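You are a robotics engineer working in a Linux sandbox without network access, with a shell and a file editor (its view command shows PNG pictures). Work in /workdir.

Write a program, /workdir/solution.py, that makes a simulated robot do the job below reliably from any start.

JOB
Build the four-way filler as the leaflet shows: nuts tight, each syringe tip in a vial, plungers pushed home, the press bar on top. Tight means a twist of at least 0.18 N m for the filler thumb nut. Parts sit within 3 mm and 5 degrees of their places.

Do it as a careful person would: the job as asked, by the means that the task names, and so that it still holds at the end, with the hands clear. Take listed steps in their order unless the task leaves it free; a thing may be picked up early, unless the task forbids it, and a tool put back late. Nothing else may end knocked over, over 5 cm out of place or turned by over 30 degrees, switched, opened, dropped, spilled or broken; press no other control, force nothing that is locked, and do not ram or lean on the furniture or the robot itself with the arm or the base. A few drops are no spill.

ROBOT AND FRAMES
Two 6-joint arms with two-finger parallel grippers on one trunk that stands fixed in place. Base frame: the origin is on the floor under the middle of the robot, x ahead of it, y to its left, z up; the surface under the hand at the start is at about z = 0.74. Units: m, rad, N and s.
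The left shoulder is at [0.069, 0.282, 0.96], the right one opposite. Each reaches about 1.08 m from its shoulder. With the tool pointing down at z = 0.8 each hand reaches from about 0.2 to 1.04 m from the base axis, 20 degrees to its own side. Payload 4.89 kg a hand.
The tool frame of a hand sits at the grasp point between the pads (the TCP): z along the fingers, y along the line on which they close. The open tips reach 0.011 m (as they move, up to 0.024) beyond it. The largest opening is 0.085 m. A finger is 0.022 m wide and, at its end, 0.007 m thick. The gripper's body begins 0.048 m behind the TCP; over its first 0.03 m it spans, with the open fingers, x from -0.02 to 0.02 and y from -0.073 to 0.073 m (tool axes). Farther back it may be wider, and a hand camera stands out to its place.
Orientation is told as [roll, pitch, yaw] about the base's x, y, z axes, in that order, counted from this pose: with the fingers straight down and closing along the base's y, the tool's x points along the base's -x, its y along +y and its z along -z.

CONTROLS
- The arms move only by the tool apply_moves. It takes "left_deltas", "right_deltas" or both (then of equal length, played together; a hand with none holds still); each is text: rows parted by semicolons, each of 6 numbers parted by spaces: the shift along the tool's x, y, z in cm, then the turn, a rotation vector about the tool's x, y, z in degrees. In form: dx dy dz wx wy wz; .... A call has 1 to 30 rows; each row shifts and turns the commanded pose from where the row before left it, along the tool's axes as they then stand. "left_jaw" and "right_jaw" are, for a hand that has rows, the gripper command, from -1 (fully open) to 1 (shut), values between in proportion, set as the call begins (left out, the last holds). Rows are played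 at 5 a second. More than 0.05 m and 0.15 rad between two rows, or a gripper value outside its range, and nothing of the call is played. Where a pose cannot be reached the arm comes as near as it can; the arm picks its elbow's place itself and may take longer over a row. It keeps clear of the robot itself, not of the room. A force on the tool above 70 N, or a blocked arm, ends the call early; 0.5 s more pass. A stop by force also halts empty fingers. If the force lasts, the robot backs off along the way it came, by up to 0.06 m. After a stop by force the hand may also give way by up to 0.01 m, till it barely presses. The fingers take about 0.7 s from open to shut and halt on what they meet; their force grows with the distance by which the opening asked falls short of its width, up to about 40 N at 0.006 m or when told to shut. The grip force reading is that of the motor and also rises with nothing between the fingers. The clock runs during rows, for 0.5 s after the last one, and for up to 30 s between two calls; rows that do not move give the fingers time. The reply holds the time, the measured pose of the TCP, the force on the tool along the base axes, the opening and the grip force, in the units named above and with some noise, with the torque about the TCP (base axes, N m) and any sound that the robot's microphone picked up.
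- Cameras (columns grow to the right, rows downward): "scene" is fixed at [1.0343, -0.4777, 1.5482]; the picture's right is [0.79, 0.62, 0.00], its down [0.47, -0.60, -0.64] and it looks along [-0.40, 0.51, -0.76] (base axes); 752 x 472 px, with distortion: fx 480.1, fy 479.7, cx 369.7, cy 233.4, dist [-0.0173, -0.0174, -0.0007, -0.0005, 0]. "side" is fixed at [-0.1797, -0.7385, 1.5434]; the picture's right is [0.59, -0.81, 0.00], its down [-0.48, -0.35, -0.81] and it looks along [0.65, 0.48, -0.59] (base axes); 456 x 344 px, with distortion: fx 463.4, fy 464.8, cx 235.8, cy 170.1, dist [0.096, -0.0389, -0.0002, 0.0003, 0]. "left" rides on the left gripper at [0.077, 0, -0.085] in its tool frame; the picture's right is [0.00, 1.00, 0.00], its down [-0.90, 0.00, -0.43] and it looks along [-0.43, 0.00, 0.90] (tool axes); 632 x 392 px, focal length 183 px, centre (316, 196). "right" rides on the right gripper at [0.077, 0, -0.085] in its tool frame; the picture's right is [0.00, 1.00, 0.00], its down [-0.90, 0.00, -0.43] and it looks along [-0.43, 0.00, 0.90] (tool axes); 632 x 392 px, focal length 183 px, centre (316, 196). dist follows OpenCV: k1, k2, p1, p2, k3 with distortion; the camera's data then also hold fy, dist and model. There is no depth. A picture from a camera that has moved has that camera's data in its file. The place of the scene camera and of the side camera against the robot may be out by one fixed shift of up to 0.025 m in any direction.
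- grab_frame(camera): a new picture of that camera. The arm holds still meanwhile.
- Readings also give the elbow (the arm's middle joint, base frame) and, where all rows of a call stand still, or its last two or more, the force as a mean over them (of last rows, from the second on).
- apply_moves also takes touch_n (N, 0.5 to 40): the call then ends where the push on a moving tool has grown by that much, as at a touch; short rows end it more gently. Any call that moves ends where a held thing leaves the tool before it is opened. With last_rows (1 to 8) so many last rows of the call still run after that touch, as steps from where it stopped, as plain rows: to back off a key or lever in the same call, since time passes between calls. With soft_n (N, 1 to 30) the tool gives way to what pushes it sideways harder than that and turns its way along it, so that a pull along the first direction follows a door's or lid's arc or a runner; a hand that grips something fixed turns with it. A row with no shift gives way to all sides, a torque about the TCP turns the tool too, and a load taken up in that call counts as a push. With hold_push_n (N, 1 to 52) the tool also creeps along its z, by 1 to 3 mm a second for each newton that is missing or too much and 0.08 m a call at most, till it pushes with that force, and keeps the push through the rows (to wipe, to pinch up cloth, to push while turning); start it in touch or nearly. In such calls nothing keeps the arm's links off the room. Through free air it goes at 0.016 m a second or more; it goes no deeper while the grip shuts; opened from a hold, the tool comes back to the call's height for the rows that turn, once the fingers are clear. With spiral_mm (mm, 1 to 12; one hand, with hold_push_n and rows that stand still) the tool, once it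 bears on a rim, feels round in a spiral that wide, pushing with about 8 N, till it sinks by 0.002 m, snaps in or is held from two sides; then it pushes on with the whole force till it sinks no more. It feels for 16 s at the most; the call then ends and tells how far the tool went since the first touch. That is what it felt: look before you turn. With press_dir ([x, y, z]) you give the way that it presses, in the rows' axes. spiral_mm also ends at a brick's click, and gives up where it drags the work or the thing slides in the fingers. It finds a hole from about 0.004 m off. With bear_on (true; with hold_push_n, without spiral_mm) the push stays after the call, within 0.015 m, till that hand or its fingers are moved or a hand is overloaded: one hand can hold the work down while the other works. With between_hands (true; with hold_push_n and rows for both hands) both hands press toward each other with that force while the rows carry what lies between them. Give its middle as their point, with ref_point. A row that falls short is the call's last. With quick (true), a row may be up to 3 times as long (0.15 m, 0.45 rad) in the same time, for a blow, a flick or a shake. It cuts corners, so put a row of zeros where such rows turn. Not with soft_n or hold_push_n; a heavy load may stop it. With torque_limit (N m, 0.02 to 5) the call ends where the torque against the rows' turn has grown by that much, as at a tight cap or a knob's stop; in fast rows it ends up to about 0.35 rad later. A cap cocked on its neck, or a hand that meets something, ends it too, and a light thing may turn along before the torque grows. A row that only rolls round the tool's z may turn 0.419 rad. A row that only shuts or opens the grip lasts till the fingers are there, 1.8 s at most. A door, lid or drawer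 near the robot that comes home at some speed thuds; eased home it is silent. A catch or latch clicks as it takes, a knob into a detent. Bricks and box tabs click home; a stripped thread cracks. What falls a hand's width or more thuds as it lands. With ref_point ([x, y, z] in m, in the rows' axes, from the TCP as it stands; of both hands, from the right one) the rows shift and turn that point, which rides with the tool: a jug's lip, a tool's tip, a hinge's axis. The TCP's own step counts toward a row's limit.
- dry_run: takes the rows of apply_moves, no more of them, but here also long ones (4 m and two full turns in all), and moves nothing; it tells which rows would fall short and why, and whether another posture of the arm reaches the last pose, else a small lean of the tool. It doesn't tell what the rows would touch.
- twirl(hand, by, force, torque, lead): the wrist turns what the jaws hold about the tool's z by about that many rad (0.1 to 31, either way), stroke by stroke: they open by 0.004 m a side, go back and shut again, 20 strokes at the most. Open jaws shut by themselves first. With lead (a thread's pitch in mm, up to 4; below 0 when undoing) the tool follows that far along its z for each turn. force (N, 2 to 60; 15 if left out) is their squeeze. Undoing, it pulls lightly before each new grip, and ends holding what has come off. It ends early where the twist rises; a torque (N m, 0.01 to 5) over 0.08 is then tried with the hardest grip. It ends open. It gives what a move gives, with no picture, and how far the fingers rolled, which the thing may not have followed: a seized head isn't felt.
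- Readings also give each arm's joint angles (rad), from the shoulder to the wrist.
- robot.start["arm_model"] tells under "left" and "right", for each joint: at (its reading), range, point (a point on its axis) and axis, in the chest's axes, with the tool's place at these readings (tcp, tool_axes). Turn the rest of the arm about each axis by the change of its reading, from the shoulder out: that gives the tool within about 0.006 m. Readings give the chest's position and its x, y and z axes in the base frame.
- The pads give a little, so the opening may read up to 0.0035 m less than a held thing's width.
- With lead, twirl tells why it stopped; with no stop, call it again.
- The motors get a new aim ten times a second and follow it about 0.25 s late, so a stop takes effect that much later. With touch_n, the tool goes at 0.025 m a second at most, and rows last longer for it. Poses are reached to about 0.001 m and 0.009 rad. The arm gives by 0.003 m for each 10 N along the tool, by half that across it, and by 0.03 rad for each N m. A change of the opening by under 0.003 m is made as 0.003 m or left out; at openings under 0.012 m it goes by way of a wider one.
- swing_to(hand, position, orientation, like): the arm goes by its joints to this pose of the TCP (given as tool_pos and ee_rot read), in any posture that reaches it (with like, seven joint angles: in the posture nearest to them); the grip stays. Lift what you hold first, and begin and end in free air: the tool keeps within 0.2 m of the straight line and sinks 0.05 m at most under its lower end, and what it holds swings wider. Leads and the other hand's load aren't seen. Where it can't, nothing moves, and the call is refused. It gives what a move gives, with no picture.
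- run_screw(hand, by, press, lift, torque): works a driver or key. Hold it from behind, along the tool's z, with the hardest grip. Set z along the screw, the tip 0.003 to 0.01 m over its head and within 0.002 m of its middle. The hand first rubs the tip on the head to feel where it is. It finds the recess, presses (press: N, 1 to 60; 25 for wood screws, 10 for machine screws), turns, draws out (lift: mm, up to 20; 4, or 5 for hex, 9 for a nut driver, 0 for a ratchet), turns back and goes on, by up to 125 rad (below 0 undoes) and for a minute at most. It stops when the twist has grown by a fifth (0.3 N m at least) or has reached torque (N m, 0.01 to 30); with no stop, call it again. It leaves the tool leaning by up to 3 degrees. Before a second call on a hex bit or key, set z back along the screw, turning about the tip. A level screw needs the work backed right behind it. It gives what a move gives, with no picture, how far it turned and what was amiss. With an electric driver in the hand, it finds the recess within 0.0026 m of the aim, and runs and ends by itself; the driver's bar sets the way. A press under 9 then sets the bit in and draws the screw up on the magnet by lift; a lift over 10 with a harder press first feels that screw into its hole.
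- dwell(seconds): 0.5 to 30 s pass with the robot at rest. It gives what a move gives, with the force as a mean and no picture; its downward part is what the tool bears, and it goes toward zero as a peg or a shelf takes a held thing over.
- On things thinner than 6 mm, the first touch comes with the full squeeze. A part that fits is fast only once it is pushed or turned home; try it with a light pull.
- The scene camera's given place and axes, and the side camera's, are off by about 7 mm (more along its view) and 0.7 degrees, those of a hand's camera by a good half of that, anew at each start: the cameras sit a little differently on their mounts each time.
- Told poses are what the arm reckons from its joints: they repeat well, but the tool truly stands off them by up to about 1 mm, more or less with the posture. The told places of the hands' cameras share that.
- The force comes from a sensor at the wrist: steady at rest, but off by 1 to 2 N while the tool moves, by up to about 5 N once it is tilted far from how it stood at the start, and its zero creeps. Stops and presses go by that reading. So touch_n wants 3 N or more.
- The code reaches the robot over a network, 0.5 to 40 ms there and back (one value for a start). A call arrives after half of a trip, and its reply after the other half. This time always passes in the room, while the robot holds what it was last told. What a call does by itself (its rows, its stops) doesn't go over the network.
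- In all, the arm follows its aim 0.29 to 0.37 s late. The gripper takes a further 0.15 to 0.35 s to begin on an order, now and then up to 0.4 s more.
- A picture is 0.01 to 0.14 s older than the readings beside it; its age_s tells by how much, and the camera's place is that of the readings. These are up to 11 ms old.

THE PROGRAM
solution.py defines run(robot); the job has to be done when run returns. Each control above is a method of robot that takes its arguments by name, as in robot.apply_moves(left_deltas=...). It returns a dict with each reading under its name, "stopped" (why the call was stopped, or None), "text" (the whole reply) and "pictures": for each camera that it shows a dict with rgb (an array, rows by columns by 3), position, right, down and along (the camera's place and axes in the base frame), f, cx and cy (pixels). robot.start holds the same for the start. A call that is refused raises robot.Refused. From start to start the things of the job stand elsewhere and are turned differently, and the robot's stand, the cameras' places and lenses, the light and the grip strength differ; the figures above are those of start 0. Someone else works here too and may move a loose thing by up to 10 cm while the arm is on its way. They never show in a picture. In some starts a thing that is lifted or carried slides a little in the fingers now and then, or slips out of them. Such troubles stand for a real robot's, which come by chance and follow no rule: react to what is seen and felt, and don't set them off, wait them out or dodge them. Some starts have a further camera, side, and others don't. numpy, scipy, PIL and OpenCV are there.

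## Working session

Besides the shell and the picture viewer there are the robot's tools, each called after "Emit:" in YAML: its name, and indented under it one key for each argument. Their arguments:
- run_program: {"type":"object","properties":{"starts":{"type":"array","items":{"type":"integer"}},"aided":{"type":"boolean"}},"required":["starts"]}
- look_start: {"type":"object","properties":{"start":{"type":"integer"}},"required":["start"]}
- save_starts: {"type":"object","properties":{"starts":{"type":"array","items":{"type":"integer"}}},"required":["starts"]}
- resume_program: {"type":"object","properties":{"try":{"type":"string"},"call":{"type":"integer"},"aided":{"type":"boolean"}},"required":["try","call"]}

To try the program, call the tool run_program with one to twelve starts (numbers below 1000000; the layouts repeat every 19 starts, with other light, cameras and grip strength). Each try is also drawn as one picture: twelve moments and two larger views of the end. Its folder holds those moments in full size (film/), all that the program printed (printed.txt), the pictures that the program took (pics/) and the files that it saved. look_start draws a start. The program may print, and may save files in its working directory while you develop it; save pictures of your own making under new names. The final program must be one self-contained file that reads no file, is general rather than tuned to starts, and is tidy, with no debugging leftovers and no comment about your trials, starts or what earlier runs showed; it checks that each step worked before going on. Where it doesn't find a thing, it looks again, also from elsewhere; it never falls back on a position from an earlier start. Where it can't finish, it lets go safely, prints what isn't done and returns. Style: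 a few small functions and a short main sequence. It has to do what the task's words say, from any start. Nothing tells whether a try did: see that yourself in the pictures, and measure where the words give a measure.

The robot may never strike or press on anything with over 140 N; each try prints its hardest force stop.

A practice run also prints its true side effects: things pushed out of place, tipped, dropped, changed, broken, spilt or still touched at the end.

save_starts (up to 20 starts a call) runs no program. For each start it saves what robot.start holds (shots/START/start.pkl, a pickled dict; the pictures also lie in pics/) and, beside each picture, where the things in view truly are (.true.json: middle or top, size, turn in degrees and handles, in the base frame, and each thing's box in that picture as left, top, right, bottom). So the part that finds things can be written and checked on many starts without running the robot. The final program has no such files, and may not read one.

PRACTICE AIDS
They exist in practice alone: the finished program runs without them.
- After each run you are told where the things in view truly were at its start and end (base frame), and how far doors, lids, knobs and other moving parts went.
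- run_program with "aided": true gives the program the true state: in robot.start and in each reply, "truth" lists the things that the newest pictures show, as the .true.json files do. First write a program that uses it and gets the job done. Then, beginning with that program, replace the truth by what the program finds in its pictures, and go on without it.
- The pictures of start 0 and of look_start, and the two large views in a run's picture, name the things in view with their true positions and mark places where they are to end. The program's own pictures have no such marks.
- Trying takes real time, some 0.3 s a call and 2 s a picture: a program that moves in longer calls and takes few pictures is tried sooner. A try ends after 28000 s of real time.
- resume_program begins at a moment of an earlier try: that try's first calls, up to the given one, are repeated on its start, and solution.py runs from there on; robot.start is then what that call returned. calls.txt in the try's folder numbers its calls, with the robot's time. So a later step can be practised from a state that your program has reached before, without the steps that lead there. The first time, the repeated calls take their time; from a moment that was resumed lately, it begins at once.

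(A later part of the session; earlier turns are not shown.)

View /workdir/tmp/a.png

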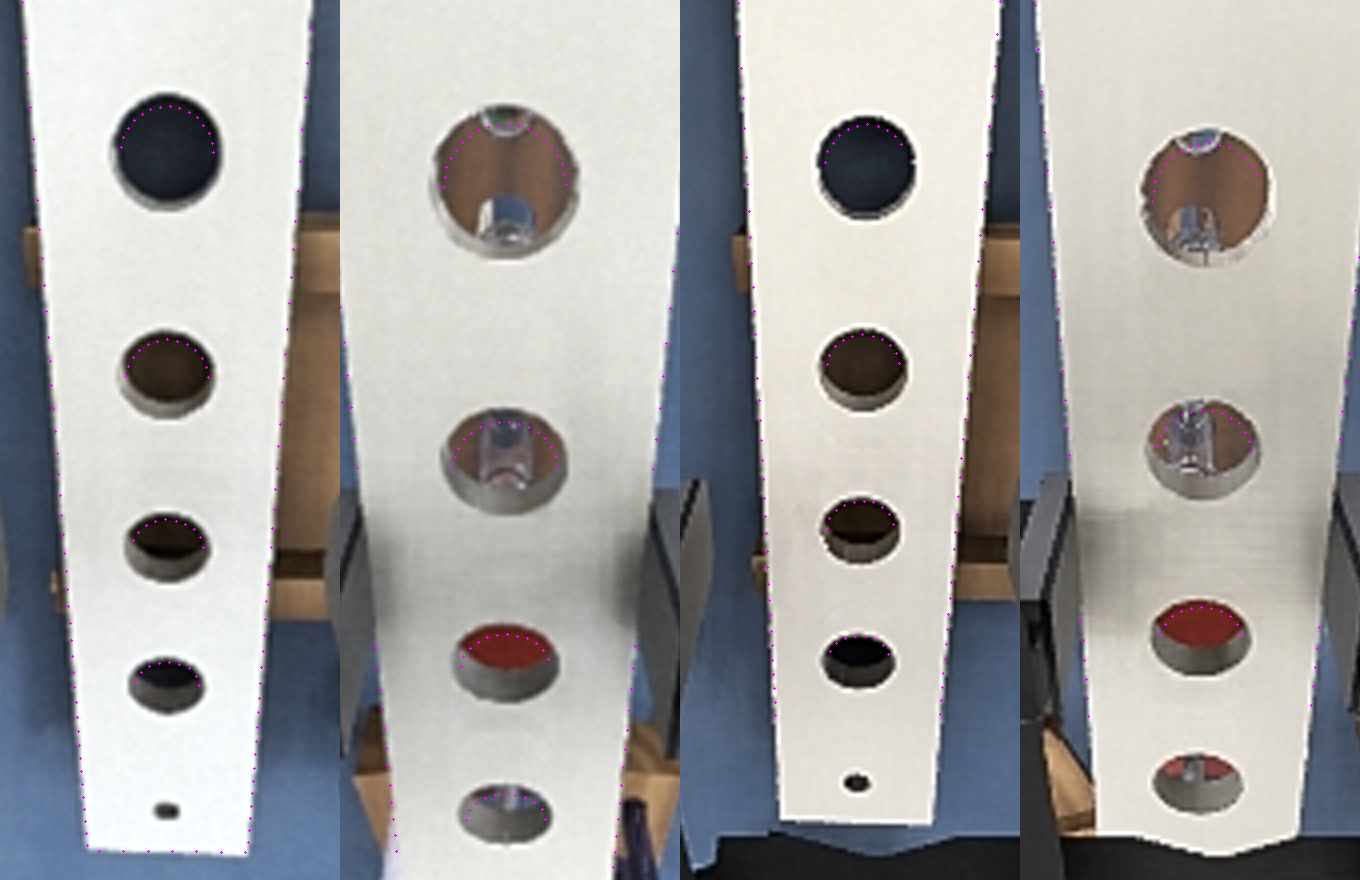

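```bash
cd /workdir && cat build.sh && wc -l src/*.py && cat src/a_motion.py src/b_shapes.py
```

```text
#!/bin/bash
# build.sh [debug]
cd /workdir
python3 - "$@" <<'P'
import glob,sys
s='\n\n'.join(open(f).read() for f in sorted(glob.glob('src/*.py')))
if len(sys.argv)>1: s+=open('tmp/debug.py').read()
compile(s,'solution.py','exec'); open('solution.py','w').write(s); print(len(s.split('\n')),'lines')
P
  177 src/a_motion.py
  125 src/b_shapes.py
  324 src/c_vision.py
  212 src/d_plan.py
  307 src/e_job.py
 1145 total
"""Builds the four-way filler.

The hand cameras find the parts, a planner picks a hand and a grasp for each,
and every part is felt into its seat and checked before the next one is fetched.
Lengths are in metres, angles in degrees, poses are 4 x 4 matrices in the base frame.
"""
from contextlib import suppress
from dataclasses import dataclass, field
from functools import lru_cache
from itertools import product

import cv2
import numpy as np
from numpy.linalg import inv, norm
from scipy import ndimage
from scipy.sparse.csgraph import shortest_path
from scipy.spatial.transform import Rotation

TABLE = 0.74
DOWN = np.diag([-1.0, 1.0, -1.0, 1.0])


class Setback(Exception):
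    """A step did not work out."""


# ------------------------------------------------------------------ poses

def frame(position=(0, 0, 0), yaw=0, pitch=0, roll=0):
    pose = np.eye(4)
    pose[:3, :3] = Rotation.from_euler("xyz", [roll, pitch, yaw], degrees=True).as_matrix()
    pose[:3, 3] = position
    return pose


def twist(step):
    """The pose made of a shift and a rotation vector (rad)."""
    pose = np.eye(4)
    pose[:3, :3] = cv2.Rodrigues(np.array(step[3:], float))[0]
    pose[:3, 3] = step[:3]
    return pose


def untwist(pose):
    return np.r_[pose[:3, 3], Rotation.from_matrix(pose[:3, :3]).as_rotvec()]


def shifted(pose, x=0.0, y=0.0, z=0.0):
    pose = pose.copy()
    pose[..., :3, 3] += (x, y, z)
    return pose


def carry(pose, points):
    return points @ np.swapaxes(pose[..., :3, :3], -1, -2) + pose[..., None, :3, 3]


def unit(vectors):
    return vectors / np.maximum(norm(vectors, axis=-1, keepdims=True), 1e-12)


def heading(pose):
    return np.degrees(np.arctan2(pose[1, 0], pose[0, 0]))


def lean(pose):
    return np.degrees(np.arccos(np.clip(pose[2, 2], -1, 1)))


def apart(a, b):
    return norm(a[:2, 3] - b[:2, 3])


# ------------------------------------------------------------------ arms

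def posture(side, tools):
    """For tool poses: the arm's spare reach, the wrist's roll (rad) and points in its links."""
    along = tools[..., :3, 2]
    shoulder = np.array([0.06, 0.42 * side, 0.96])
    wrist = tools[..., :3, 3] - 0.242 * along
    x, y = np.moveaxis((wrist - shoulder)[..., :2], -1, 0)
    swing = np.arctan2(y, x) + side * np.arcsin(0.134 / np.maximum(np.hypot(x, y), 0.135))
    across = np.stack([-np.sin(swing), np.cos(swing), 0 * swing], -1)
    out = unit(np.cross(along, across))
    knuckle = wrist - 0.1 * out
    forearm = knuckle + side * 0.134 * across
    span = norm(forearm - shoulder, axis=-1, keepdims=True)
    ray = (forearm - shoulder) / span
    rise = np.sqrt(np.maximum(0.409 ** 2 - span ** 2 / 4, 0))
    elbow = (forearm + shoulder) / 2 + rise * np.cross(ray, across)
    camera_side = tools[..., :3, 0]
    roll = np.arctan2((camera_side * np.cross(along, out)).sum(-1), -(camera_side * out).sum(-1))
    links = [wrist, knuckle, (knuckle + forearm) / 2]
    links += [forearm + share * (elbow - forearm) for share in (0, 0.15, 0.3, 0.5)]
    return np.minimum(0.808 - span[..., 0], span[..., 0] - 0.2), roll, np.stack(links, -2)


def overreach(side, tools):
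    """How far tool poses lie beyond the arm's reach or the wrist's stop."""
    spare, roll, _ = posture(side, tools)
    return np.maximum(np.maximum(-spare, 0.1 * (abs(roll) - 2.95)), 0)


def between(side, start, goal, step):
    """Tool poses on the straight way to the goal; the wrist stays off its stop."""
    roll = posture(side, start)[1] - posture(side, goal)[1]
    rest = untwist(goal @ twist([0, 0, 0, 0, 0, -roll]) @ inv(start))[3:]
    way = goal[:3, 3] - start[:3, 3]
    count = int(np.ceil(max(norm(way) / step, (abs(roll) + norm(rest)) / (4 * step), 1) - 1e-6))
    shares = np.arange(1, count + 1)[:, None] / count
    poses = np.tile(np.eye(4), (count, 1, 1))
    poses[:, :3, :3] = (Rotation.from_rotvec(shares * rest).as_matrix() @ start[:3, :3]
                        @ Rotation.from_rotvec(shares * [0, 0, roll]).as_matrix())
    poses[:, :3, 3] = start[:3, 3] + shares * way
    return poses


class Hand:
    """One arm with its gripper and camera."""

    def __init__(self, robot, name):
        self.robot, self.name = robot, name
        self.side = 1 if name == "left" else -1
        self.home = frame((0.4, 0.55 * self.side, 1.08)) @ DOWN
        self.eye = np.eye(4)                # correction of the camera's told place
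        self.table_colour = np.float32([100, 120, 145])
        self.opening = 0.085
        self.load = self.hold = None        # the thing in the fingers and its pose in the tool frame
        self.snapped = False
        self.read(robot.start)

    def read(self, reply):
        roll, pitch, yaw = np.degrees(reply[self.name + "_ee_rot"])
        self.aim = self.pose = frame(reply[self.name + "_tool_pos"], yaw, pitch, roll) @ DOWN
        self.gap = reply[self.name + "_finger_gap"]
        self.stopped = reply["stopped"] or ""
        self.snapped |= "heard: snap" in reply["text"]

    def play(self, poses, **feel):
        """Runs through tool poses; tells whether it got through without a touch."""
        for first in range(0, len(poses), 30):
            chain = [self.aim, *poses[first:first + 30]]
            steps = [untwist(inv(a) @ b) for a, b in zip(chain, chain[1:])]
            rows = ";".join(" ".join(f"{v:.4f}" for v in np.r_[100 * s[:3], np.degrees(s[3:])]) for s in steps)
            jaw = float(np.clip(1 - self.opening / 0.0425, -1, 1))
            self.read(self.robot.apply_moves(**{self.name + "_deltas": rows, self.name + "_jaw": jaw}, **feel))
            if self.load and ("left the tool" in self.stopped or self.gap < 0.004):
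                part, self.load = self.load, None
                part.pose = shifted(self.pose @ self.hold, z=TABLE - (self.pose @ self.hold)[2, 3])
                raise Setback(f"the {part.kind.name} slipped out of the fingers")
            if self.stopped and not feel:
                raise Setback(f"the {self.name} arm was stopped: {self.stopped}")
            if self.stopped:
                return False
            miss = untwist(inv(chain[-1]) @ self.pose)
            if norm(miss[:3]) < 0.003 and norm(miss[3:]) < 0.03:
                self.aim = chain[-1] @ twist(0.25 * miss)
        return True

    def path(self, *stops, step=0.035):
        chain = [self.aim, *stops]
        return np.concatenate([between(self.side, a, b, step) for a, b in zip(chain, chain[1:])])

    def move(self, *stops, step=0.035, **feel):
        return self.play(self.path(*stops, step=step), **feel)

    def lower(self, goal, force, slow=0.006):
        """Goes down to the goal, slowly at the end, unless it touches something first."""
        near = shifted(goal, z=np.clip(self.aim[2, 3] - goal[2, 3], 0, slow))
        return self.play([*self.path(near, step=0.004), *between(self.side, near, goal, 0.001)], touch_n=force)

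    def set_jaws(self, opening):
        self.opening = opening
        self.play([self.aim] * 2)

    def look(self):
        return View(self.robot.grab_frame(camera=self.name)["pictures"][self.name], self)
# ------------------------------------------------------------------ shapes

def prism(outline, low, high):
    """The corners of an upright convex solid, from millimetres."""
    return np.array([(x, y, z) for z in (low, high) for x, y in outline]) / 1000


def box(length, width, low, high, x=0):
    return prism([(x + i * length / 2, j * width / 2) for i, j in ((1, 1), (-1, 1), (-1, -1), (1, -1))], low, high)


def disc(diameter, low, high, x=0):
    angles = np.arange(16) * np.pi / 8
    return prism(np.c_[x + diameter / 2 * np.cos(angles), diameter / 2 * np.sin(angles)], low, high)


def skin(solid, spacing):
    """Points spread over the surface of a prism."""
    low, high = np.split(solid, 2)
    around = np.r_[0, np.cumsum(norm(np.roll(low, -1, 0) - low, axis=1))]
    stations = np.linspace(0, around[-1], int(around[-1] / spacing) + 4)
    if len(low) < 8:
        stations = np.union1d(stations, around)
    ring = np.stack([np.interp(stations, around, np.r_[axis, axis[0]]) for axis in low.T], 1)
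    rise = high[0] - low[0]
    wall = [ring + share * rise for share in np.linspace(0, 1, int(np.ceil(norm(rise) / spacing)) + 1)]
    face = (ring[::2] + low.mean(0)) / 2
    return np.vstack([*wall, face, face + rise])


def fingertip(gap):
    """How far the fingertips reach beyond the TCP."""
    return np.sqrt(0.0575 ** 2 - (gap / 2 - 0.0057) ** 2) - 0.0334


def gripper(gap):
    """The gripper's solids in the tool frame: those of both fingers, the palm and the camera."""
    y, z = 500 * gap, 1000 * fingertip(gap)
    finger = [([(y, z), (y + 7.5, z), (y + 7.5, z - 38), (y, z - 38)], 11),
              ([(y + 7, z - 5), (y + 13, z - 6), (y + 14, z - 32), (y + 7, z - 32)], 9),
              ([(y + 7, z - 28), (y + 16, z - 28), (y + 32, z - 48), (y + 32, z - 58), (y + 7, z - 58)], 14),
              ([(y + 1, z - 39), (y + 15, z - 39), (21, -80), (7, -80)], 20),
              ([(y + 18, z - 48), (y + 32, z - 48), (y / 4 + 62, -66), (y / 4 + 62, -93), (30, -90)], 14)]
    solids = [prism(outline, -half, half)[:, [2, 0, 1]] * (1, sign, 1) for outline, half in finger for sign in (1, -1)]
    return solids + [disc(80, -200, -60), box(50, 48, -118, -72, x=77)]


def resting(kind, pitch, roll):
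    """The pose of a thing that lies so tilted with its middle over the origin."""
    pose = frame(pitch=pitch, roll=roll)
    corners = carry(pose, kind.points)
    return shifted(pose, *-carry(pose, kind.solids[0]).mean(0)[:2], -corners[:, 2].min())


def pinch(width, z, x=0, yaw=0, roll=0):
    """A place to hold a thing, from millimetres: the pads close along the y axis of this frame."""
    return frame((x / 1000, 0, z / 1000), yaw, roll=roll), width / 1000


@dataclass(eq=False)
class Kind:
    """A kind of thing. Its frame has the origin under the middle of its foot and x along the filler."""
    name: str
    colour: str
    solids: list                                # its shape, as far as it has that colour
    extras: list = field(default_factory=list)  # the rest of its shape
    holes: list = field(default_factory=list)
    mark: tuple = None                          # colour and points of what tells its top
    turns: int = 2                              # headings in which it is the same
    shelf: float = 0.0                          # height over the table at which it stands when supplied
    falls: tuple = ()                           # (pitch, roll) of the other ways in which it can lie
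    rests: tuple = ()                           # (pitch, roll) in which it may be set down for a new grip
    pinches: tuple = ()
    bite: float = 0.008                         # how far the fingertips should go beyond a pinch
    places: tuple = (0,)                        # its seats along the base (mm)
    level: float = 0.0                          # height of its foot in the seat
    entry: float = 0.0                          # depth of the seat
    play: float = 0.001                         # how far beside the seat it still finds in

    @property
    def points(self):
        return np.vstack(self.solids + self.extras)


@dataclass(eq=False)
class Thing:
    kind: Kind
    pose: np.ndarray
    seat: np.ndarray = None                     # its pose on the base, once it is mounted

    @property
    def middle(self):
        return carry(self.pose, self.kind.solids[0]).mean(0)


ROW = (-60, -20, 20, 60)
ENDS = (-105, 105)
LEAFLET = Kind("leaflet", "white", [prism([(0, 2), (152, 266), (154, 266), (2, 2)], -214, 214)[:, [0, 2, 1]]])
BASE = Kind("base", "walnut", [box(260, 96, 0, 22)],
            holes=[disc(19.2, 22, 22, x) for x in ROW] + [box(13, 51, 22, 22, x) for x in ENDS],
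            pinches=(pinch(18.5, 19.5, 120.7, 90), pinch(18.5, 19.5, 120.7, -90)), bite=0.003)
VIAL = Kind("vial", "glass", [disc(18, 0, 54), disc(14, 54, 66)], mark=("glass", disc(10, 56, 64)), turns=24,
            falls=((90, 0),), rests=((0, 0), (90, 0)), pinches=(pinch(18, 38),), bite=0.016,
            places=ROW, level=0.006, entry=0.016, play=0.0008)
UPRIGHT = Kind("upright", "red", [box(12, 50, 0, 135)], [disc(6, 135, 157)], mark=("white", disc(1, 142, 152)),
               shelf=0.006, falls=((90, 0), (0, 90)), rests=((0, 0), (90, 0)),
               pinches=(pinch(12, 120, yaw=90), pinch(50, 120)), bite=0.016,
               places=ENDS, level=0.006, entry=0.016, play=0.0006)
PLATE = Kind("plate", "white", [box(244, 44, 0, 8)], holes=[disc(15.5, 0, 8, x) for x in ROW],
             shelf=0.016, rests=((0, 0),), pinches=(pinch(44, 4), pinch(44, 4, 20)),
             level=0.141, entry=0.022, play=0.0008)
NUT = Kind("nut", "brass", [disc(26, 8, 16), disc(14, 0, 8)], turns=24,
           falls=((90, 0), (180, 0)), rests=((0, 0), (90, 0), (180, 0)), pinches=(pinch(26, 12),),
           places=ENDS, level=0.155, entry=0.008, play=0.0013)
BARREL = Kind("barrel", "white", [disc(14, 10, 84), box(21, 29, 84, 86), disc(4, 0, 10)],
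              shelf=0.006, falls=((90, 0), (0, 90)), rests=((90, 0), (0, 90)),
              pinches=(pinch(21, 85, yaw=90), pinch(29, 85)), places=ROW, level=0.065, entry=0.074, play=0.0008)
PLUNGER = Kind("plunger", "purple", [disc(10, 0, 87), disc(18, 87, 89.5)], turns=24,
               shelf=0.006, falls=((90, 0),), rests=((90, 0),), pinches=(pinch(18, 88),), bite=0.016,
               places=ROW, level=0.0755, entry=0.0755, play=0.0012)
BAR = Kind("bar", "green", [box(156, 30, 0, 18)], mark=("white", box(30, 1, 18, 18)),
           shelf=0.008, falls=((0, 90), (0, 180)), rests=((0, 0), (0, 90), (0, 180), (90, 0)),
           pinches=(pinch(30, 9), pinch(30, 9, 35), pinch(18, 9, 35, roll=90), pinch(18, 9, 35, roll=-90)),
           level=0.16, entry=0.005, play=0.0007)
PARTS = (VIAL, UPRIGHT, PLATE, NUT, BARREL, PLUNGER, BAR)
```

```bash
cd /workdir && cat src/c_vision.py
```

```text
# ------------------------------------------------------------------ seeing

def ramp(value, zero, one):
    return np.clip((value - zero) / (one - zero), 0, 1)


def fill(mask, points, value):
    hull = cv2.convexHull(np.clip(points, -5000, 5000).astype(np.float32))
    cv2.fillConvexPoly(mask, np.round(hull * 8).astype(np.int32), value, shift=3)


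CONTRASTS = {"walnut": (1, 0, -1), "red": (1, -1.5, 0.5), "white": (0.3, 0, 0.4), "glass": (1.5, 1, 0.5)}
HUES = {"green": (-1, 2, -1), "purple": (1.5, -3.2, 1.5), "brass": (0, 2, -2)}


class View:
    """A picture of a hand's camera, with its colours taken relative to those of the table."""

    def __init__(self, picture, hand):
        self.hand, self.mounted = hand, np.eye(4)
        self.mounted[:3] = np.array([picture[key] for key in ("right", "down", "along", "position")]).T
        self.lens = np.array([[picture["f"], 0, picture["cx"]], [0, picture["f"], picture["cy"]], [0, 0, 1]])
        self.clear = np.pad(np.ones(np.subtract(picture["rgb"].shape[:2], 6), np.uint8), 3)
        for solid in gripper(hand.gap)[:-1]:
            fill(self.clear, self.project(carry(hand.pose, solid))[0], 0)
        rgb = picture["rgb"].astype(np.float32) + 4
        red, green, blue = cv2.split(rgb)
        table = (blue > 1.2 * red) & (green > 1.05 * red) & (blue > 60)
        if table.sum() > 3000:
            hand.table_colour = np.median(rgb[table], axis=0)
        self.tone = cv2.GaussianBlur(rgb / hand.table_colour, (0, 0), 0.6)
        self.maps, self.known = {}, np.zeros_like(self.clear)

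    @property
    def camera(self):
        return self.mounted @ self.hand.eye

    def project(self, points):
        local = carry(inv(self.camera), points)
        local[:, 2] = np.maximum(local[:, 2], 0.01)
        return (local @ self.lens.T)[:, :2] / local[:, 2:], local

    def mask(self, things):
        """Where things are in the picture."""
        mask = np.zeros_like(self.clear)
        for thing in things:
            for solid in thing.kind.solids + thing.kind.extras:
                pixels, local = self.project(carry(thing.pose, solid))
                if local[:, 2].max() > 0.02:
                    fill(mask, pixels, 1)
        return cv2.dilate(mask, np.ones((7, 7)))

    def cover(self, things):
        """Leaves things that are accounted for out of further searches."""
        self.known |= self.mask(things)

    def hide(self, things):
        """Keeps the outlines of things in front out of further fits."""
        self.clear &= 1 - self.mask(things)

    def contrast(self, colour):
        """A picture that is brighter on things of this colour than around them."""
        if colour in HUES:
            return 0.7 * np.tanh(np.log(self.tone) @ np.float32(HUES[colour]))
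        return self.tone @ np.float32(CONTRASTS[colour])

    def likeness(self, colour):
        """How much each pixel looks like the colour, and whether it can tell."""
        if colour not in self.maps:
            red, light, blue = cv2.split(np.log(self.tone))
            warm, lime = red - light, light - blue
            knows = self.clear.astype(np.float32)
            if colour == "glass":
                rim = self.contrast("glass")
                rim -= cv2.morphologyEx(rim, cv2.MORPH_OPEN, np.ones((9, 9)))
                like = ramp(cv2.GaussianBlur(rim, (0, 0), 1.2), 0.1, 0.6)
                other = (abs(warm - 0.05) > 0.17) | (abs(lime - 0.05) > 0.2) | (light < -0.6)
                knows *= cv2.dilate(np.uint8(other), np.ones((5, 5))) == 0
            else:
                white = ramp(light, 0.15, 0.45) * ramp(np.hypot(warm - 0.15, lime - 0.18), 0.3, 0.2)
                wood = ramp(np.minimum(warm, lime), 0.2, 0.33) * ramp(warm, 0.8, 0.65)
                like = {"white": white, "wood": wood, "walnut": wood * ramp(light, 0.3, 0),
                        "red": ramp(warm, 0.65, 0.85), "green": ramp(warm, -0.05, -0.2) * ramp(lime, 0.15, 0.3),
                        "purple": ramp(warm - lime, 0.1, 0.22) * ramp(lime, 0.1, 0),
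                        "brass": np.maximum(ramp(lime - warm, 0.25, 0.45) * ramp(warm, 0.05, 0.15), 0.6 * white),
                        "table": ramp(np.hypot(warm, lime), 0.2, 0.1)}[colour]
            self.maps[colour] = np.dstack([like * knows, knows]).astype(np.float32)
        return self.maps[colour] * (1 - self.known)[..., None]


CELL = 0.002
CORNER = np.array([0.3, -0.8])
GRID = (800, 500)


def cells(points):
    return (points[..., :2] - CORNER) / CELL


def sweep(views, colour, heights):
    """A map of the table: the share of the views that show the colour at these heights."""
    shares, pictures = [], [view.likeness(colour) for view in views]
    for z in heights:
        plane = np.array([[CELL, 0, CORNER[0]], [0, CELL, CORNER[1]], [0, 0, z], [0, 0, 1]])
        total = np.zeros((*GRID, 2), np.float32)
        for view, picture in zip(views, pictures):
            warp = view.lens @ (inv(view.camera) @ plane)[:3]
            total += cv2.warpPerspective(picture, warp, GRID[::-1], flags=cv2.INTER_LINEAR | cv2.WARP_INVERSE_MAP)
        shares.append(total[..., 0] / (total[..., 1] + 0.5))
    return np.mean(shares, axis=0)


def footprints(chart, size, count):
    """The places and headings at which a patch of this size stands out most in a map."""
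    reach = int(np.hypot(*size) / 2 / CELL) + 8
    y, x = np.mgrid[-reach:reach + 1, -reach:reach + 1] * CELL
    yaws = np.arange(0, 180, 180 if size[0] == size[1] else 6)
    scores = []
    for yaw in np.radians(yaws):
        outside = np.maximum(abs(x * np.cos(yaw) + y * np.sin(yaw)) - size[0] / 2,
                             abs(y * np.cos(yaw) - x * np.sin(yaw)) - size[1] / 2)
        patch, ring = outside < 0, (outside > 0.004) & (outside < 0.013)
        scores.append(cv2.filter2D(chart, -1, np.float32(patch / patch.sum() - ring / ring.sum())))
    best, turn = np.max(scores, axis=0), np.argmax(scores, axis=0)
    rows, columns = np.nonzero((best == cv2.dilate(best, np.ones((9, 9)))) & (best > 0.04))
    peaks = sorted(zip(best[rows, columns], columns, rows), reverse=True)[:count]
    return [(score, CORNER + CELL * np.array([i, j]), yaws[turn[j, i]]) for score, i, j in peaks]


def rim(view, pose, solid):
    """Points along the outline of a convex solid in a view, their outward normals, and the outline's sides."""
    pixels = view.project(carry(pose, solid))[0].astype(np.float32)
    order = cv2.convexHull(pixels, returnPoints=False)[:, 0]
    sides = pixels[np.roll(order, -1)] - pixels[order]
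    around = np.r_[0, np.cumsum(norm(sides, axis=1))]
    count = int(np.clip(around[-1] / 2.5, 8, 120))
    place = np.interp((np.arange(count) + 0.5) / count * around[-1], around, np.arange(len(around)))
    side, share = np.minimum(place.astype(int), len(order) - 1), place[:, None] % 1
    outward = unit(sides[:, ::-1] * (1, -1))
    points = solid[order[side]] * (1 - share) + solid[np.roll(order, -1)[side]] * share
    return points, outward[side], (outward, (pixels[order] * outward).sum(1))


def outline(view, kind, pose):
    """Points of a thing on its outline in a view: in its frame, their outward normals, pixels and camera frame."""
    rims = [rim(view, pose, solid) for solid in kind.solids]
    points, normals = [], []
    for some, outward, own in rims:
        pixels = view.project(carry(pose, some))[0]
        keep = np.ones(len(some), bool)
        for _, _, sides in rims:
            keep &= ((pixels @ sides[0].T - sides[1]).max(1) > 0.5) | (sides is own)
        points.append(some[keep])
        normals.append(outward[keep])
    for hole in kind.holes * int((inv(pose) @ view.camera)[2, 3] > 0.03):
        low, high = np.split(hole, 2)
        some, outward, _ = rim(view, pose, high)
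        far_end, mouth = view.project(carry(pose, np.array([low.mean(0), high.mean(0)])))[0]
        sheer = outward @ (far_end - mouth) > -1e-6
        points.append(some[sheer])
        normals.append(-outward[sheer])
    points, normals = np.vstack(points), np.vstack(normals)
    pixels, local = view.project(carry(pose, points))
    column, row = np.round(np.clip(pixels, 0, np.array(view.clear.shape[::-1]) - 1)).astype(int).T
    keep = (view.clear[row, column] > 0) & (local[:, 2] > 0.03)
    return points[keep], normals[keep], pixels[keep], local[keep]


def edges(image, pixels, normals, reach):
    """How far along each normal the picture falls most steeply, and how steeply."""
    steps = np.arange(-reach - 1, reach + 1.1, 0.5)
    samples = np.float32(pixels[:, None] + normals[:, None] * steps[:, None])
    profile = cv2.remap(image, samples[..., 0], samples[..., 1], cv2.INTER_CUBIC, borderMode=cv2.BORDER_REPLICATE)
    fall, steps = profile[:, :-2] - profile[:, 2:], steps[1:-1]
    peak = np.argmax((fall * np.exp(-0.5 * (steps / reach) ** 2))[:, 1:-1], axis=1) + 1
    before, at, after = (fall[np.arange(len(peak)), peak + i] for i in (-1, 0, 1))
    return steps[peak] + np.clip(0.25 * (before - after) / np.minimum(before - 2 * at + after, -1e-6), -1, 1), at


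def fit(views, kind, start, spread, axes=None, reach=5, floor=0.0, hands=()):
    """Moves the thing's outline onto the edges in the views, and with it the cameras of the given hands.

    spread tells how far the start may be off along and about the axes (m, rad).
    Returns the pose and the share of the outline that lies on edges.
    """
    images = [view.contrast(kind.colour) for view in views]
    prior = np.r_[spread, 0.4, [0.004, 0.004, 0.004, 0.008, 0.008, 0.008] * len(hands)] ** -2.0
    first = axes = frame(Thing(kind, start).middle) if axes is None else axes
    inner, pose, swell, support = inv(axes) @ start, start, 0.0, 0.0
    for width in np.maximum(reach * 0.75 ** np.arange(10), 2):
        slopes, misses, strengths = [], [], []
        for view, image in zip(views, images):
            points, normals, pixels, local = outline(view, kind, pose)
            above = carry(pose, points)[:, 2] >= floor
            if above.sum() < 4:
                continue
            points, normals, pixels, local = points[above], normals[above], pixels[above], local[above]
            miss, strength = edges(image, pixels, normals, width)
            push = np.c_[normals, -(normals * local[:, :2]).sum(1) / local[:, 2]] * view.lens[0, 0] / local[:, 2:]
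            own = push @ (inv(view.camera) @ axes)[:3, :3]
            eyes = [-np.c_[push, np.cross(local, push)] * (view.hand is hand) for hand in hands]
            slopes.append(np.hstack([own, np.cross(carry(inner, points), own), np.ones((len(own), 1)), *eyes]))
            misses.append(miss - swell)
            strengths.append(strength)
        if not slopes:
            return start, 0.0
        slopes, misses, strengths = np.vstack(slopes), np.concatenate(misses), np.concatenate(strengths)
        trust = ramp(strengths, 0.03, 0.12)
        state = np.r_[untwist(inv(first) @ axes), swell, np.ravel([untwist(hand.eye) for hand in hands])]
        step = np.zeros(len(state))
        for _ in range(4):
            weighted = slopes.T * trust / (0.3 + ((misses - slopes @ step) / (0.35 * width)) ** 2)
            step = np.linalg.solve(weighted @ slopes + np.diag(prior), weighted @ misses - prior * state)
        axes, swell = axes @ twist(step[:6]), swell + step[6]
        pose = axes @ inner
        for hand, change in zip(hands, step[7:].reshape(-1, 6)):
            hand.eye = hand.eye @ twist(change)
        support = np.mean(trust * (abs(misses - slopes @ step) < 1))
    return pose, support


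LEVEL = (0.01, 0.01, 1e-5, 1e-5, 1e-5, 0.1)
FLAT = (0.01, 0.01, 0.01, 1e-5, 1e-5, 0.1)
ANYHOW = (0.01, 0.01, 0.01, 0.2, 0.2, 0.2)
IN_HAND = (0.001, 0.0002, 0.001, 0.002, 0.03, 0.002)


def best_views(views, pose, count=7):
    """The views that show a place from nearest."""
    def distance(view):
        pixels, local = view.project(pose[None, :3, 3])
        column, row = np.clip(pixels[0], 0, np.array(view.clear.shape[::-1]) - 1).astype(int)
        return norm(local) + 1 - view.clear[row, column]
    return sorted(views, key=distance)[:count]


def find_table(views):
    """Maps of the table's top and of the part of it that is bare."""
    bare = sweep(views, "table", [TABLE])
    top = np.zeros(GRID, np.uint8)
    fill(top, np.argwhere(cv2.erode(np.uint8(bare > 0.5), np.ones((5, 5))))[:, ::-1], 1)
    return top, bare


def find_leaflet(views, top, bare):
    _, middle, yaw = footprints(top * (1 - bare), (0.22, 0.43), 1)[0]
    start = frame((*middle, TABLE), (yaw + 90) % 180 - 90) @ frame((-0.11, 0, 0))
    return Thing(LEAFLET, fit(views, LEAFLET, start, (0.03, 0.02, 1e-5, 1e-5, 1e-5, 0.1), reach=14)[0])


def find_racks(views):
    """A height map of the wooden racks."""
    heights = np.full(GRID, TABLE, np.float32)
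    for z in TABLE + np.arange(0.004, 0.033, 0.007):
        heights[cv2.morphologyEx(sweep(views, "wood", [z]), cv2.MORPH_OPEN, np.ones((3, 3))) > 0.7] = z + 0.002
    return heights


def showing(views, colour, pixels):
    """How much the views show a colour at these pixels of each."""
    total = np.zeros(2)
    for view, some in zip(views, map(np.float32, pixels)):
        if len(some):
            total += cv2.remap(view.likeness(colour), some[:, :1], some[:, 1:], cv2.INTER_LINEAR).mean((0, 1))
    return total[0] / (total[1] + 0.15 * len(views))


def plainness(views, kind, pose):
    """How plainly a thing's colour fills its outline and the mark of its top shows."""
    rims = [outline(view, kind, pose)[1:3] for view in views]
    inside, outside = (showing(views, kind.colour, [pixels + out * normals for normals, pixels in rims]) for out in (-2, 4))
    if kind.mark is None:
        return inside - outside
    colour, points = kind.mark
    return inside - outside + 0.3 * showing(views, colour, [view.project(carry(pose, points))[0] for view in views])


def standing(kind, pose):
    """Whether a thing stands so that only its place and heading are unknown."""
    return kind in (BASE, VIAL, UPRIGHT, BARREL, PLUNGER) and lean(pose) < 1


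def squared(pose):
    """The pose turned about the thing's foot till its most upright axis is plumb."""
    axis = pose[:3, abs(pose[2, :3]).argmax()]
    turn = np.cross(axis * np.sign(axis[2]), (0, 0, 1))
    return frame(pose[:3, 3]) @ twist([0, 0, 0, *unit(turn) * np.arcsin(norm(turn))]) @ shifted(pose, *-pose[:3, 3])


def refine(views, kind, start, level=False):
    """Fits a thing that stands in its rack or on the table, or lies anyhow; returns a score and its pose."""
    views = best_views(views, start)
    if level or standing(kind, start):
        pose, support = fit(views, kind, start, LEVEL, floor=(TABLE + 5 * kind.shelf) * standing(kind, start))
    else:
        free = fit(views, kind, start, ANYHOW)
        flat = fit(views, kind, squared(free[0]), FLAT)
        pose, support = flat if flat[1] > free[1] - (0.12 if kind is NUT else 0.04) else free
    sunk = TABLE - carry(pose, kind.points)[:, 2].min()
    return support + plainness(views, kind, pose) - ramp(sunk, 0.003, 0.015), pose


def search(views, kind, count, fallen):
    """Candidates (score, pose) for things of a kind."""
    found = []
    for (pitch, roll), floor in product(kind.falls, (0, 0.02)) if fallen else [((0, 0), kind.shelf)]:
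        rest = resting(kind, pitch, roll)
        size = np.ptp(carry(rest, kind.solids[0]), axis=0)[:2].round(4)
        height = carry(rest, np.vstack(kind.solids))[:, 2].max()
        chart = sweep(views, kind.colour, TABLE + floor + np.linspace(0.4, 1, 4) * height)
        for _, middle, yaw in footprints(chart, size, count + 3):
            turns = (0, 180) if fallen else (0, 45, 90, 135) if kind is BARREL else (0,)
            found += [refine(views, kind, frame((*middle, TABLE + floor), yaw + turn) @ rest) for turn in turns]
    return found


def likeliest(kind, found, count):
    """The best of the candidates that are plain enough and do not overlap."""
    things = []
    for score, pose in sorted(found, key=lambda one: -one[0]):
        thing = Thing(kind, pose)
        if score > 0.6 and all(norm(thing.middle - other.middle) > 0.017 for other in things):
            things.append(thing)
    return things[:count]
```

```bash
cd /workdir && cat src/d_plan.py
```

```text
# ------------------------------------------------------------------ planning

def widened(heights, margin):
    size = 2 * round(margin / CELL) + 1
    return cv2.dilate(heights, cv2.getStructuringElement(cv2.MORPH_ELLIPSE if size < 20 else cv2.MORPH_RECT, (size, size)))


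def depth(heights, points):
    """How far the deepest of each set of points lies under a height map."""
    column, row = np.moveaxis(np.clip(cells(points) + 0.5, 0, np.subtract(GRID[::-1], 1)).astype(int), -1, 0)
    return (heights[row, column] - points[..., 2]).max(-1)


@lru_cache(None)
def hand_skin(millimetres):
    *fingers, palm, camera = gripper(millimetres / 1000)
    return np.vstack([skin(solid, 0.012) for solid in fingers] + [skin(palm, 0.025), skin(camera, 0.02)])


def thing_skin(kind):
    return np.vstack([skin(solid, 0.01) for solid in kind.solids + kind.extras])


class Relief:
    """Height maps of what stands on the table, with margins for the fingers, for travel and for the arm."""

    def __init__(self, things, racks):
        slices = []
        for thing in things:
            for solid in thing.kind.solids + thing.kind.extras:
                points = carry(thing.pose, skin(solid, np.ptp(solid, axis=0).max() / 16))
                levels = np.linspace(points[:, 2].min(), points[:, 2].max(), 13)
                slices += [(high, cells(points[points[:, 2] >= low])) for low, high in zip(levels, levels[1:])]
        self.hard = np.full(GRID, TABLE, np.float32)
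        for z, points in sorted(slices, key=lambda one: one[0]):
            fill(self.hard, points, max(z, TABLE))
        self.all = np.maximum(self.hard, racks)
        self.soft = [(4, self.all), (2, widened(self.all, 0.004)), (1, widened(self.all, 0.01))]
        self.travel = np.maximum(widened(self.all, 0.016), TABLE + 0.035) + 0.012
        self.links = widened(self.hard, 0.05) + 0.065

    def rate(self, side, tools, gap, rise, slack=0.0):
        """The cost of tool poses that are entered from above, and how far each has to stop short."""
        costs, short = np.full(len(tools), np.inf), np.zeros(len(tools))
        tilt, skew = np.degrees(np.arccos(np.clip(-tools[:, 2, 2], -1, 1))), abs(tools[:, 2, 1])
        open_ = np.flatnonzero((tilt < 62) & (skew < 0.45))
        open_ = open_[overreach(side, tools[open_]) + overreach(side, shifted(tools[open_], z=rise)) == 0]
        open_ = open_[depth(self.hard, carry(tools[open_], gripper(gap)[0])) < slack]
        spare, roll, links = posture(side, shifted(tools[open_], z=rise))
        points = carry(tools[open_], hand_skin(round(1000 * gap)))
        lift = np.maximum(depth(self.hard, points) + 0.001, 0)
        cost = (tilt[open_] / 22) ** 2 + (skew[open_] / 0.2) ** 2 + 60 * lift + ramp(spare, 0.015, 0) + ramp(abs(roll), 2.4, 3)
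        for weight, heights in self.soft:
            cost += weight * np.sqrt(ramp(depth(heights, points) - lift, 0, 0.012))
        costs[open_] = np.where((lift <= slack) & (depth(self.links, links) + rise < 0), cost, np.inf)
        short[open_] = lift
        return costs, short

    def clear(self, hand, tools):
        """The tool poses, each raised till the hand and its load are well over everything."""
        points = [hand_skin(round(1000 * hand.gap))]
        points += [carry(hand.hold, thing_skin(hand.load.kind)) if hand.load else hand_skin(round(1000 * hand.opening))]
        lift = np.maximum(depth(self.travel, carry(tools, np.vstack(points))), depth(self.links, posture(hand.side, tools)[2]))
        tools = tools.copy()
        tools[:, 2, 3] += np.maximum(lift, 0)
        return tools

    def route(self, hand, goal):
        """Stops on a way over everything, from above the hand's pose to above the goal."""
        def drawn_in(pose, by):
            return shifted(pose, *by * unit(np.array([0.06, 0.3 * hand.side]) - pose[:2, 3]))

        ways = []
        for leave, arrive in product((0, 0.08, 0.16), repeat=2):
            stops = [drawn_in(hand.aim, leave), drawn_in(goal, arrive), goal]
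            way = self.clear(hand, hand.path(*stops, step=0.011))
            z = ndimage.maximum_filter1d(way[:, 2, 3], 5)
            way[:, 2, 3] = np.minimum(np.maximum.accumulate(z), np.maximum.accumulate(z[::-1])[::-1])
            ways.append((30 * overreach(hand.side, way).max() + way[:, 2, 3].max() + 0.002 * len(way), way))
        way = min(ways, key=lambda one: one[0])[1]
        above = self.clear(hand, goal[None])[0]
        return [shifted(hand.aim, z=max(way[0, 2, 3] - hand.aim[2, 3], 0))] * 2 + [*way[::3], way[-1], way[-1], above]


@lru_cache(None)
def holds(kind):
    """The ways to hold a kind of thing: tool poses in its frame, the widths there and their costs."""
    found = []
    pads = [(0.016, 0), (0.012, 0), (0.008, 0), (0.005, 0), (0.003, 0), (0.005, 0.006), (0.005, -0.006), (0.003, 0.008), (0.003, -0.008)]
    for (rank, (place, width)), tilt, (bite, aside) in product(enumerate(kind.pinches), range(-180, 180, 15), pads):
        tool = place @ frame(pitch=tilt) @ DOWN @ frame((aside, 0, bite - fingertip(width)))
        if bite <= kind.bite and (kind is BASE or carry(inv(tool), kind.points)[:, 2].min() > -0.055):
            found.append((tool, width, min(rank, 1) * 1.5 + 1.5 * (kind.bite / bite - 1) ** 0.7 + 100 * abs(aside)))
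    return [np.array(column) for column in zip(*found)]


@dataclass
class Grip:
    """How a hand takes a thing from one pose and leaves it in another."""
    hand: Hand
    width: float
    tool: np.ndarray        # in the thing's frame
    start: np.ndarray
    goal: np.ndarray
    short: float            # how far over the goal it lets go
    seated: bool


def rate_holds(relief, hand, kind, pose, seated=False):
    """For each hold of a thing in this pose: its cost, the best of its like poses, and how far it stops short."""
    tools, widths, own = holds(kind)
    poses = np.array([pose @ frame(yaw=360 * turn / kind.turns) for turn in range(kind.turns)])
    costs, shorts = np.zeros((2, len(poses), len(tools)))
    rise, slack = (kind.entry + 0.02, kind.entry / 2) if seated else (0.04, 0)
    for width in set(widths):
        some = widths == width
        placed = (poses[:, None] @ tools[some]).reshape(-1, 4, 4)
        rated = relief.rate(hand.side, placed, width + (0.008 if seated else 0.012), rise, slack)
        costs[:, some], shorts[:, some] = np.reshape(rated, (2, len(poses), -1))
    if seated and kind is NUT:
        costs[:, tools[:, 2, 2] > -0.999] = np.inf
    best = costs.argmin(0)
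    return costs.min(0) + own / 2, poses[best], shorts[best, np.arange(len(tools))]


def free_spots(relief, top, near, count):
    """Roomy places on the table, with the room around each."""
    room = cv2.distanceTransform(np.uint8((relief.all <= TABLE + 0.001) & (top > 0)), cv2.DIST_L2, 5) * CELL
    places = CORNER + CELL * np.dstack(np.meshgrid(np.arange(GRID[1]), np.arange(GRID[0])))
    reach = np.hypot(places[..., 0] - 0.06, abs(places[..., 1]) - 0.42)
    worth = np.minimum(room, 0.11) - 0.1 * norm(places - near, axis=-1) - np.maximum(reach - 0.8, 0)
    for _ in range(count):
        best = np.unravel_index(worth.argmax(), GRID)
        yield places[best], room[best]
        worth[norm(places - places[best], axis=-1) < 0.12] = -np.inf


def plan(relief, top, hands, part, seat):
    """The grip that takes a part to its seat or, where none does well, first to a better place on the table."""
    kind = part.kind
    poses = [part.pose, seat]
    rated = [[rate_holds(relief, hand, kind, pose, pose is seat) for hand in hands] for pose in poses]

    def links():
        costs = np.array([np.concatenate([one[0] for one in both]) for both in rated])
        return np.array([(row + costs).min(1) for row in costs]), costs

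    if links()[0][0, 1] > 22:
        for (spot, room), (pitch, roll) in product(free_spots(relief, top, seat[:2, 3], 3), kind.rests):
            rest = resting(kind, pitch, roll)
            if norm(carry(rest, kind.points)[:, :2], axis=1).max() < room - 0.005:
                yaws = (0,) if pitch % 180 == 0 and kind.turns > 2 else range(0, 360, 45)
                poses += [frame((*spot, TABLE), yaw) @ rest for yaw in yaws]
        rated += [[rate_holds(relief, hand, kind, pose) for hand in hands] for pose in poses[2:]]
    steps, costs = links()
    steps += 10
    total = steps[0] + shortest_path(steps, indices=1)
    total[0] = np.inf
    goal = total.argmin()
    if np.isinf(total[goal]):
        raise Setback(f"no grip reaches the {kind.name}")
    side, hold = divmod((costs[0] + costs[goal]).argmin(), costs.shape[1] // len(hands))
    tools, widths, _ = holds(kind)
    return Grip(hands[side], widths[hold], tools[hold], rated[0][side][1][hold], rated[goal][side][1][hold],
                rated[goal][side][2][hold], goal == 1)


def shortfall(base):
    """How far the studs of a base in this pose lie beyond where an upright tool can turn their nuts."""
    tools = np.array([frame((base @ (x / 1000, 0, 0.215, 1))[:3]) @ DOWN for x in ENDS])
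    return np.maximum(0.008 - np.maximum(posture(1, tools)[0], posture(-1, tools)[0]), 0).sum()


def plan_drag(relief, top, hands, base):
    """The grip on an end wall that draws the base best toward the robot."""
    tools, widths, own = holds(BASE)
    taken = widened(np.where(top, relief.all, 2 * TABLE).astype(np.float32), 0.006)
    outline_ = skin(box(260, 96, 2, 2), 0.005)
    options = []
    for end, angle, way in product((0, 180), np.radians(range(0, 360, 15)), (0.02, 0.035, 0.05, 0.07, 0.09)):
        start = base @ frame(yaw=end)
        pivot = frame((-0.09, 0, 0))
        moves = [start @ frame((share * way * np.cos(angle), 0, 0)) @ pivot
                 @ frame(yaw=np.degrees(share * way * np.sin(angle) / 0.21)) @ inv(pivot) for share in (0.5, 1)]
        gain = shortfall(base) - shortfall(moves[1])
        if gain > 0 and depth(taken, carry(np.array(moves), outline_)).max() < 0:
            options.append((way - 5 * gain + 0.02 * (shortfall(moves[1]) > 0), start, moves[1]))
    for _, start, goal in sorted(options, key=lambda one: one[0]):
        costs = [own + sum(relief.rate(hand.side, pose @ tools, 0.024, 0.04)[0] for pose in (start, goal)) for hand in hands]
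        side, hold = np.unravel_index(np.argmin(costs), np.shape(costs))
        if costs[side][hold] < 20:
            return Grip(hands[side], widths[hold], tools[hold], start, goal, 0, False)
    raise Setback("the base cannot be drawn into reach")


def viewpoints(relief, hand, point, count):
    """Tool poses from which the hand's camera sees a point closely, from several sides."""
    inward = unit(np.array([0.06, 0.42 * hand.side]) - point[:2])
    ways = list(product(range(0, 360, 30), (0, 15, 30), (0, 0.04, 0.08, 0.12)))
    tools = relief.clear(hand, np.array([
        frame(point + (*(back * inward), 0.045)) @ twist([0, 0, 0, *np.radians(tilt) * inward[::-1] * (-1, 1), 0])
        @ frame(yaw=yaw) @ DOWN for yaw, tilt, back in ways]))
    cameras = carry(tools, np.array([[0.077, 0, -0.085]]))[:, 0]
    seen = ((point - cameras)[:, None] @ tools[:, :3, :3])[:, 0]
    distance = norm(seen, axis=1)
    central = seen @ (-0.26, 0, 0.97) / distance
    costs = distance + 0.3 * ramp(central, 0.97, 0.75) + 0.001 * np.array(ways)[:, 1] + (overreach(hand.side, tools) > 0)
    chosen = []
    for _ in range(count):
        chosen.append(costs.argmin())
        costs += 0.2 * ramp(norm(cameras - cameras[chosen[-1]], axis=1), 0.16, 0)
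    return sorted((tools[i] for i in chosen if overreach(hand.side, tools[i]) == 0), key=lambda tool: posture(hand.side, tool)[1])
```

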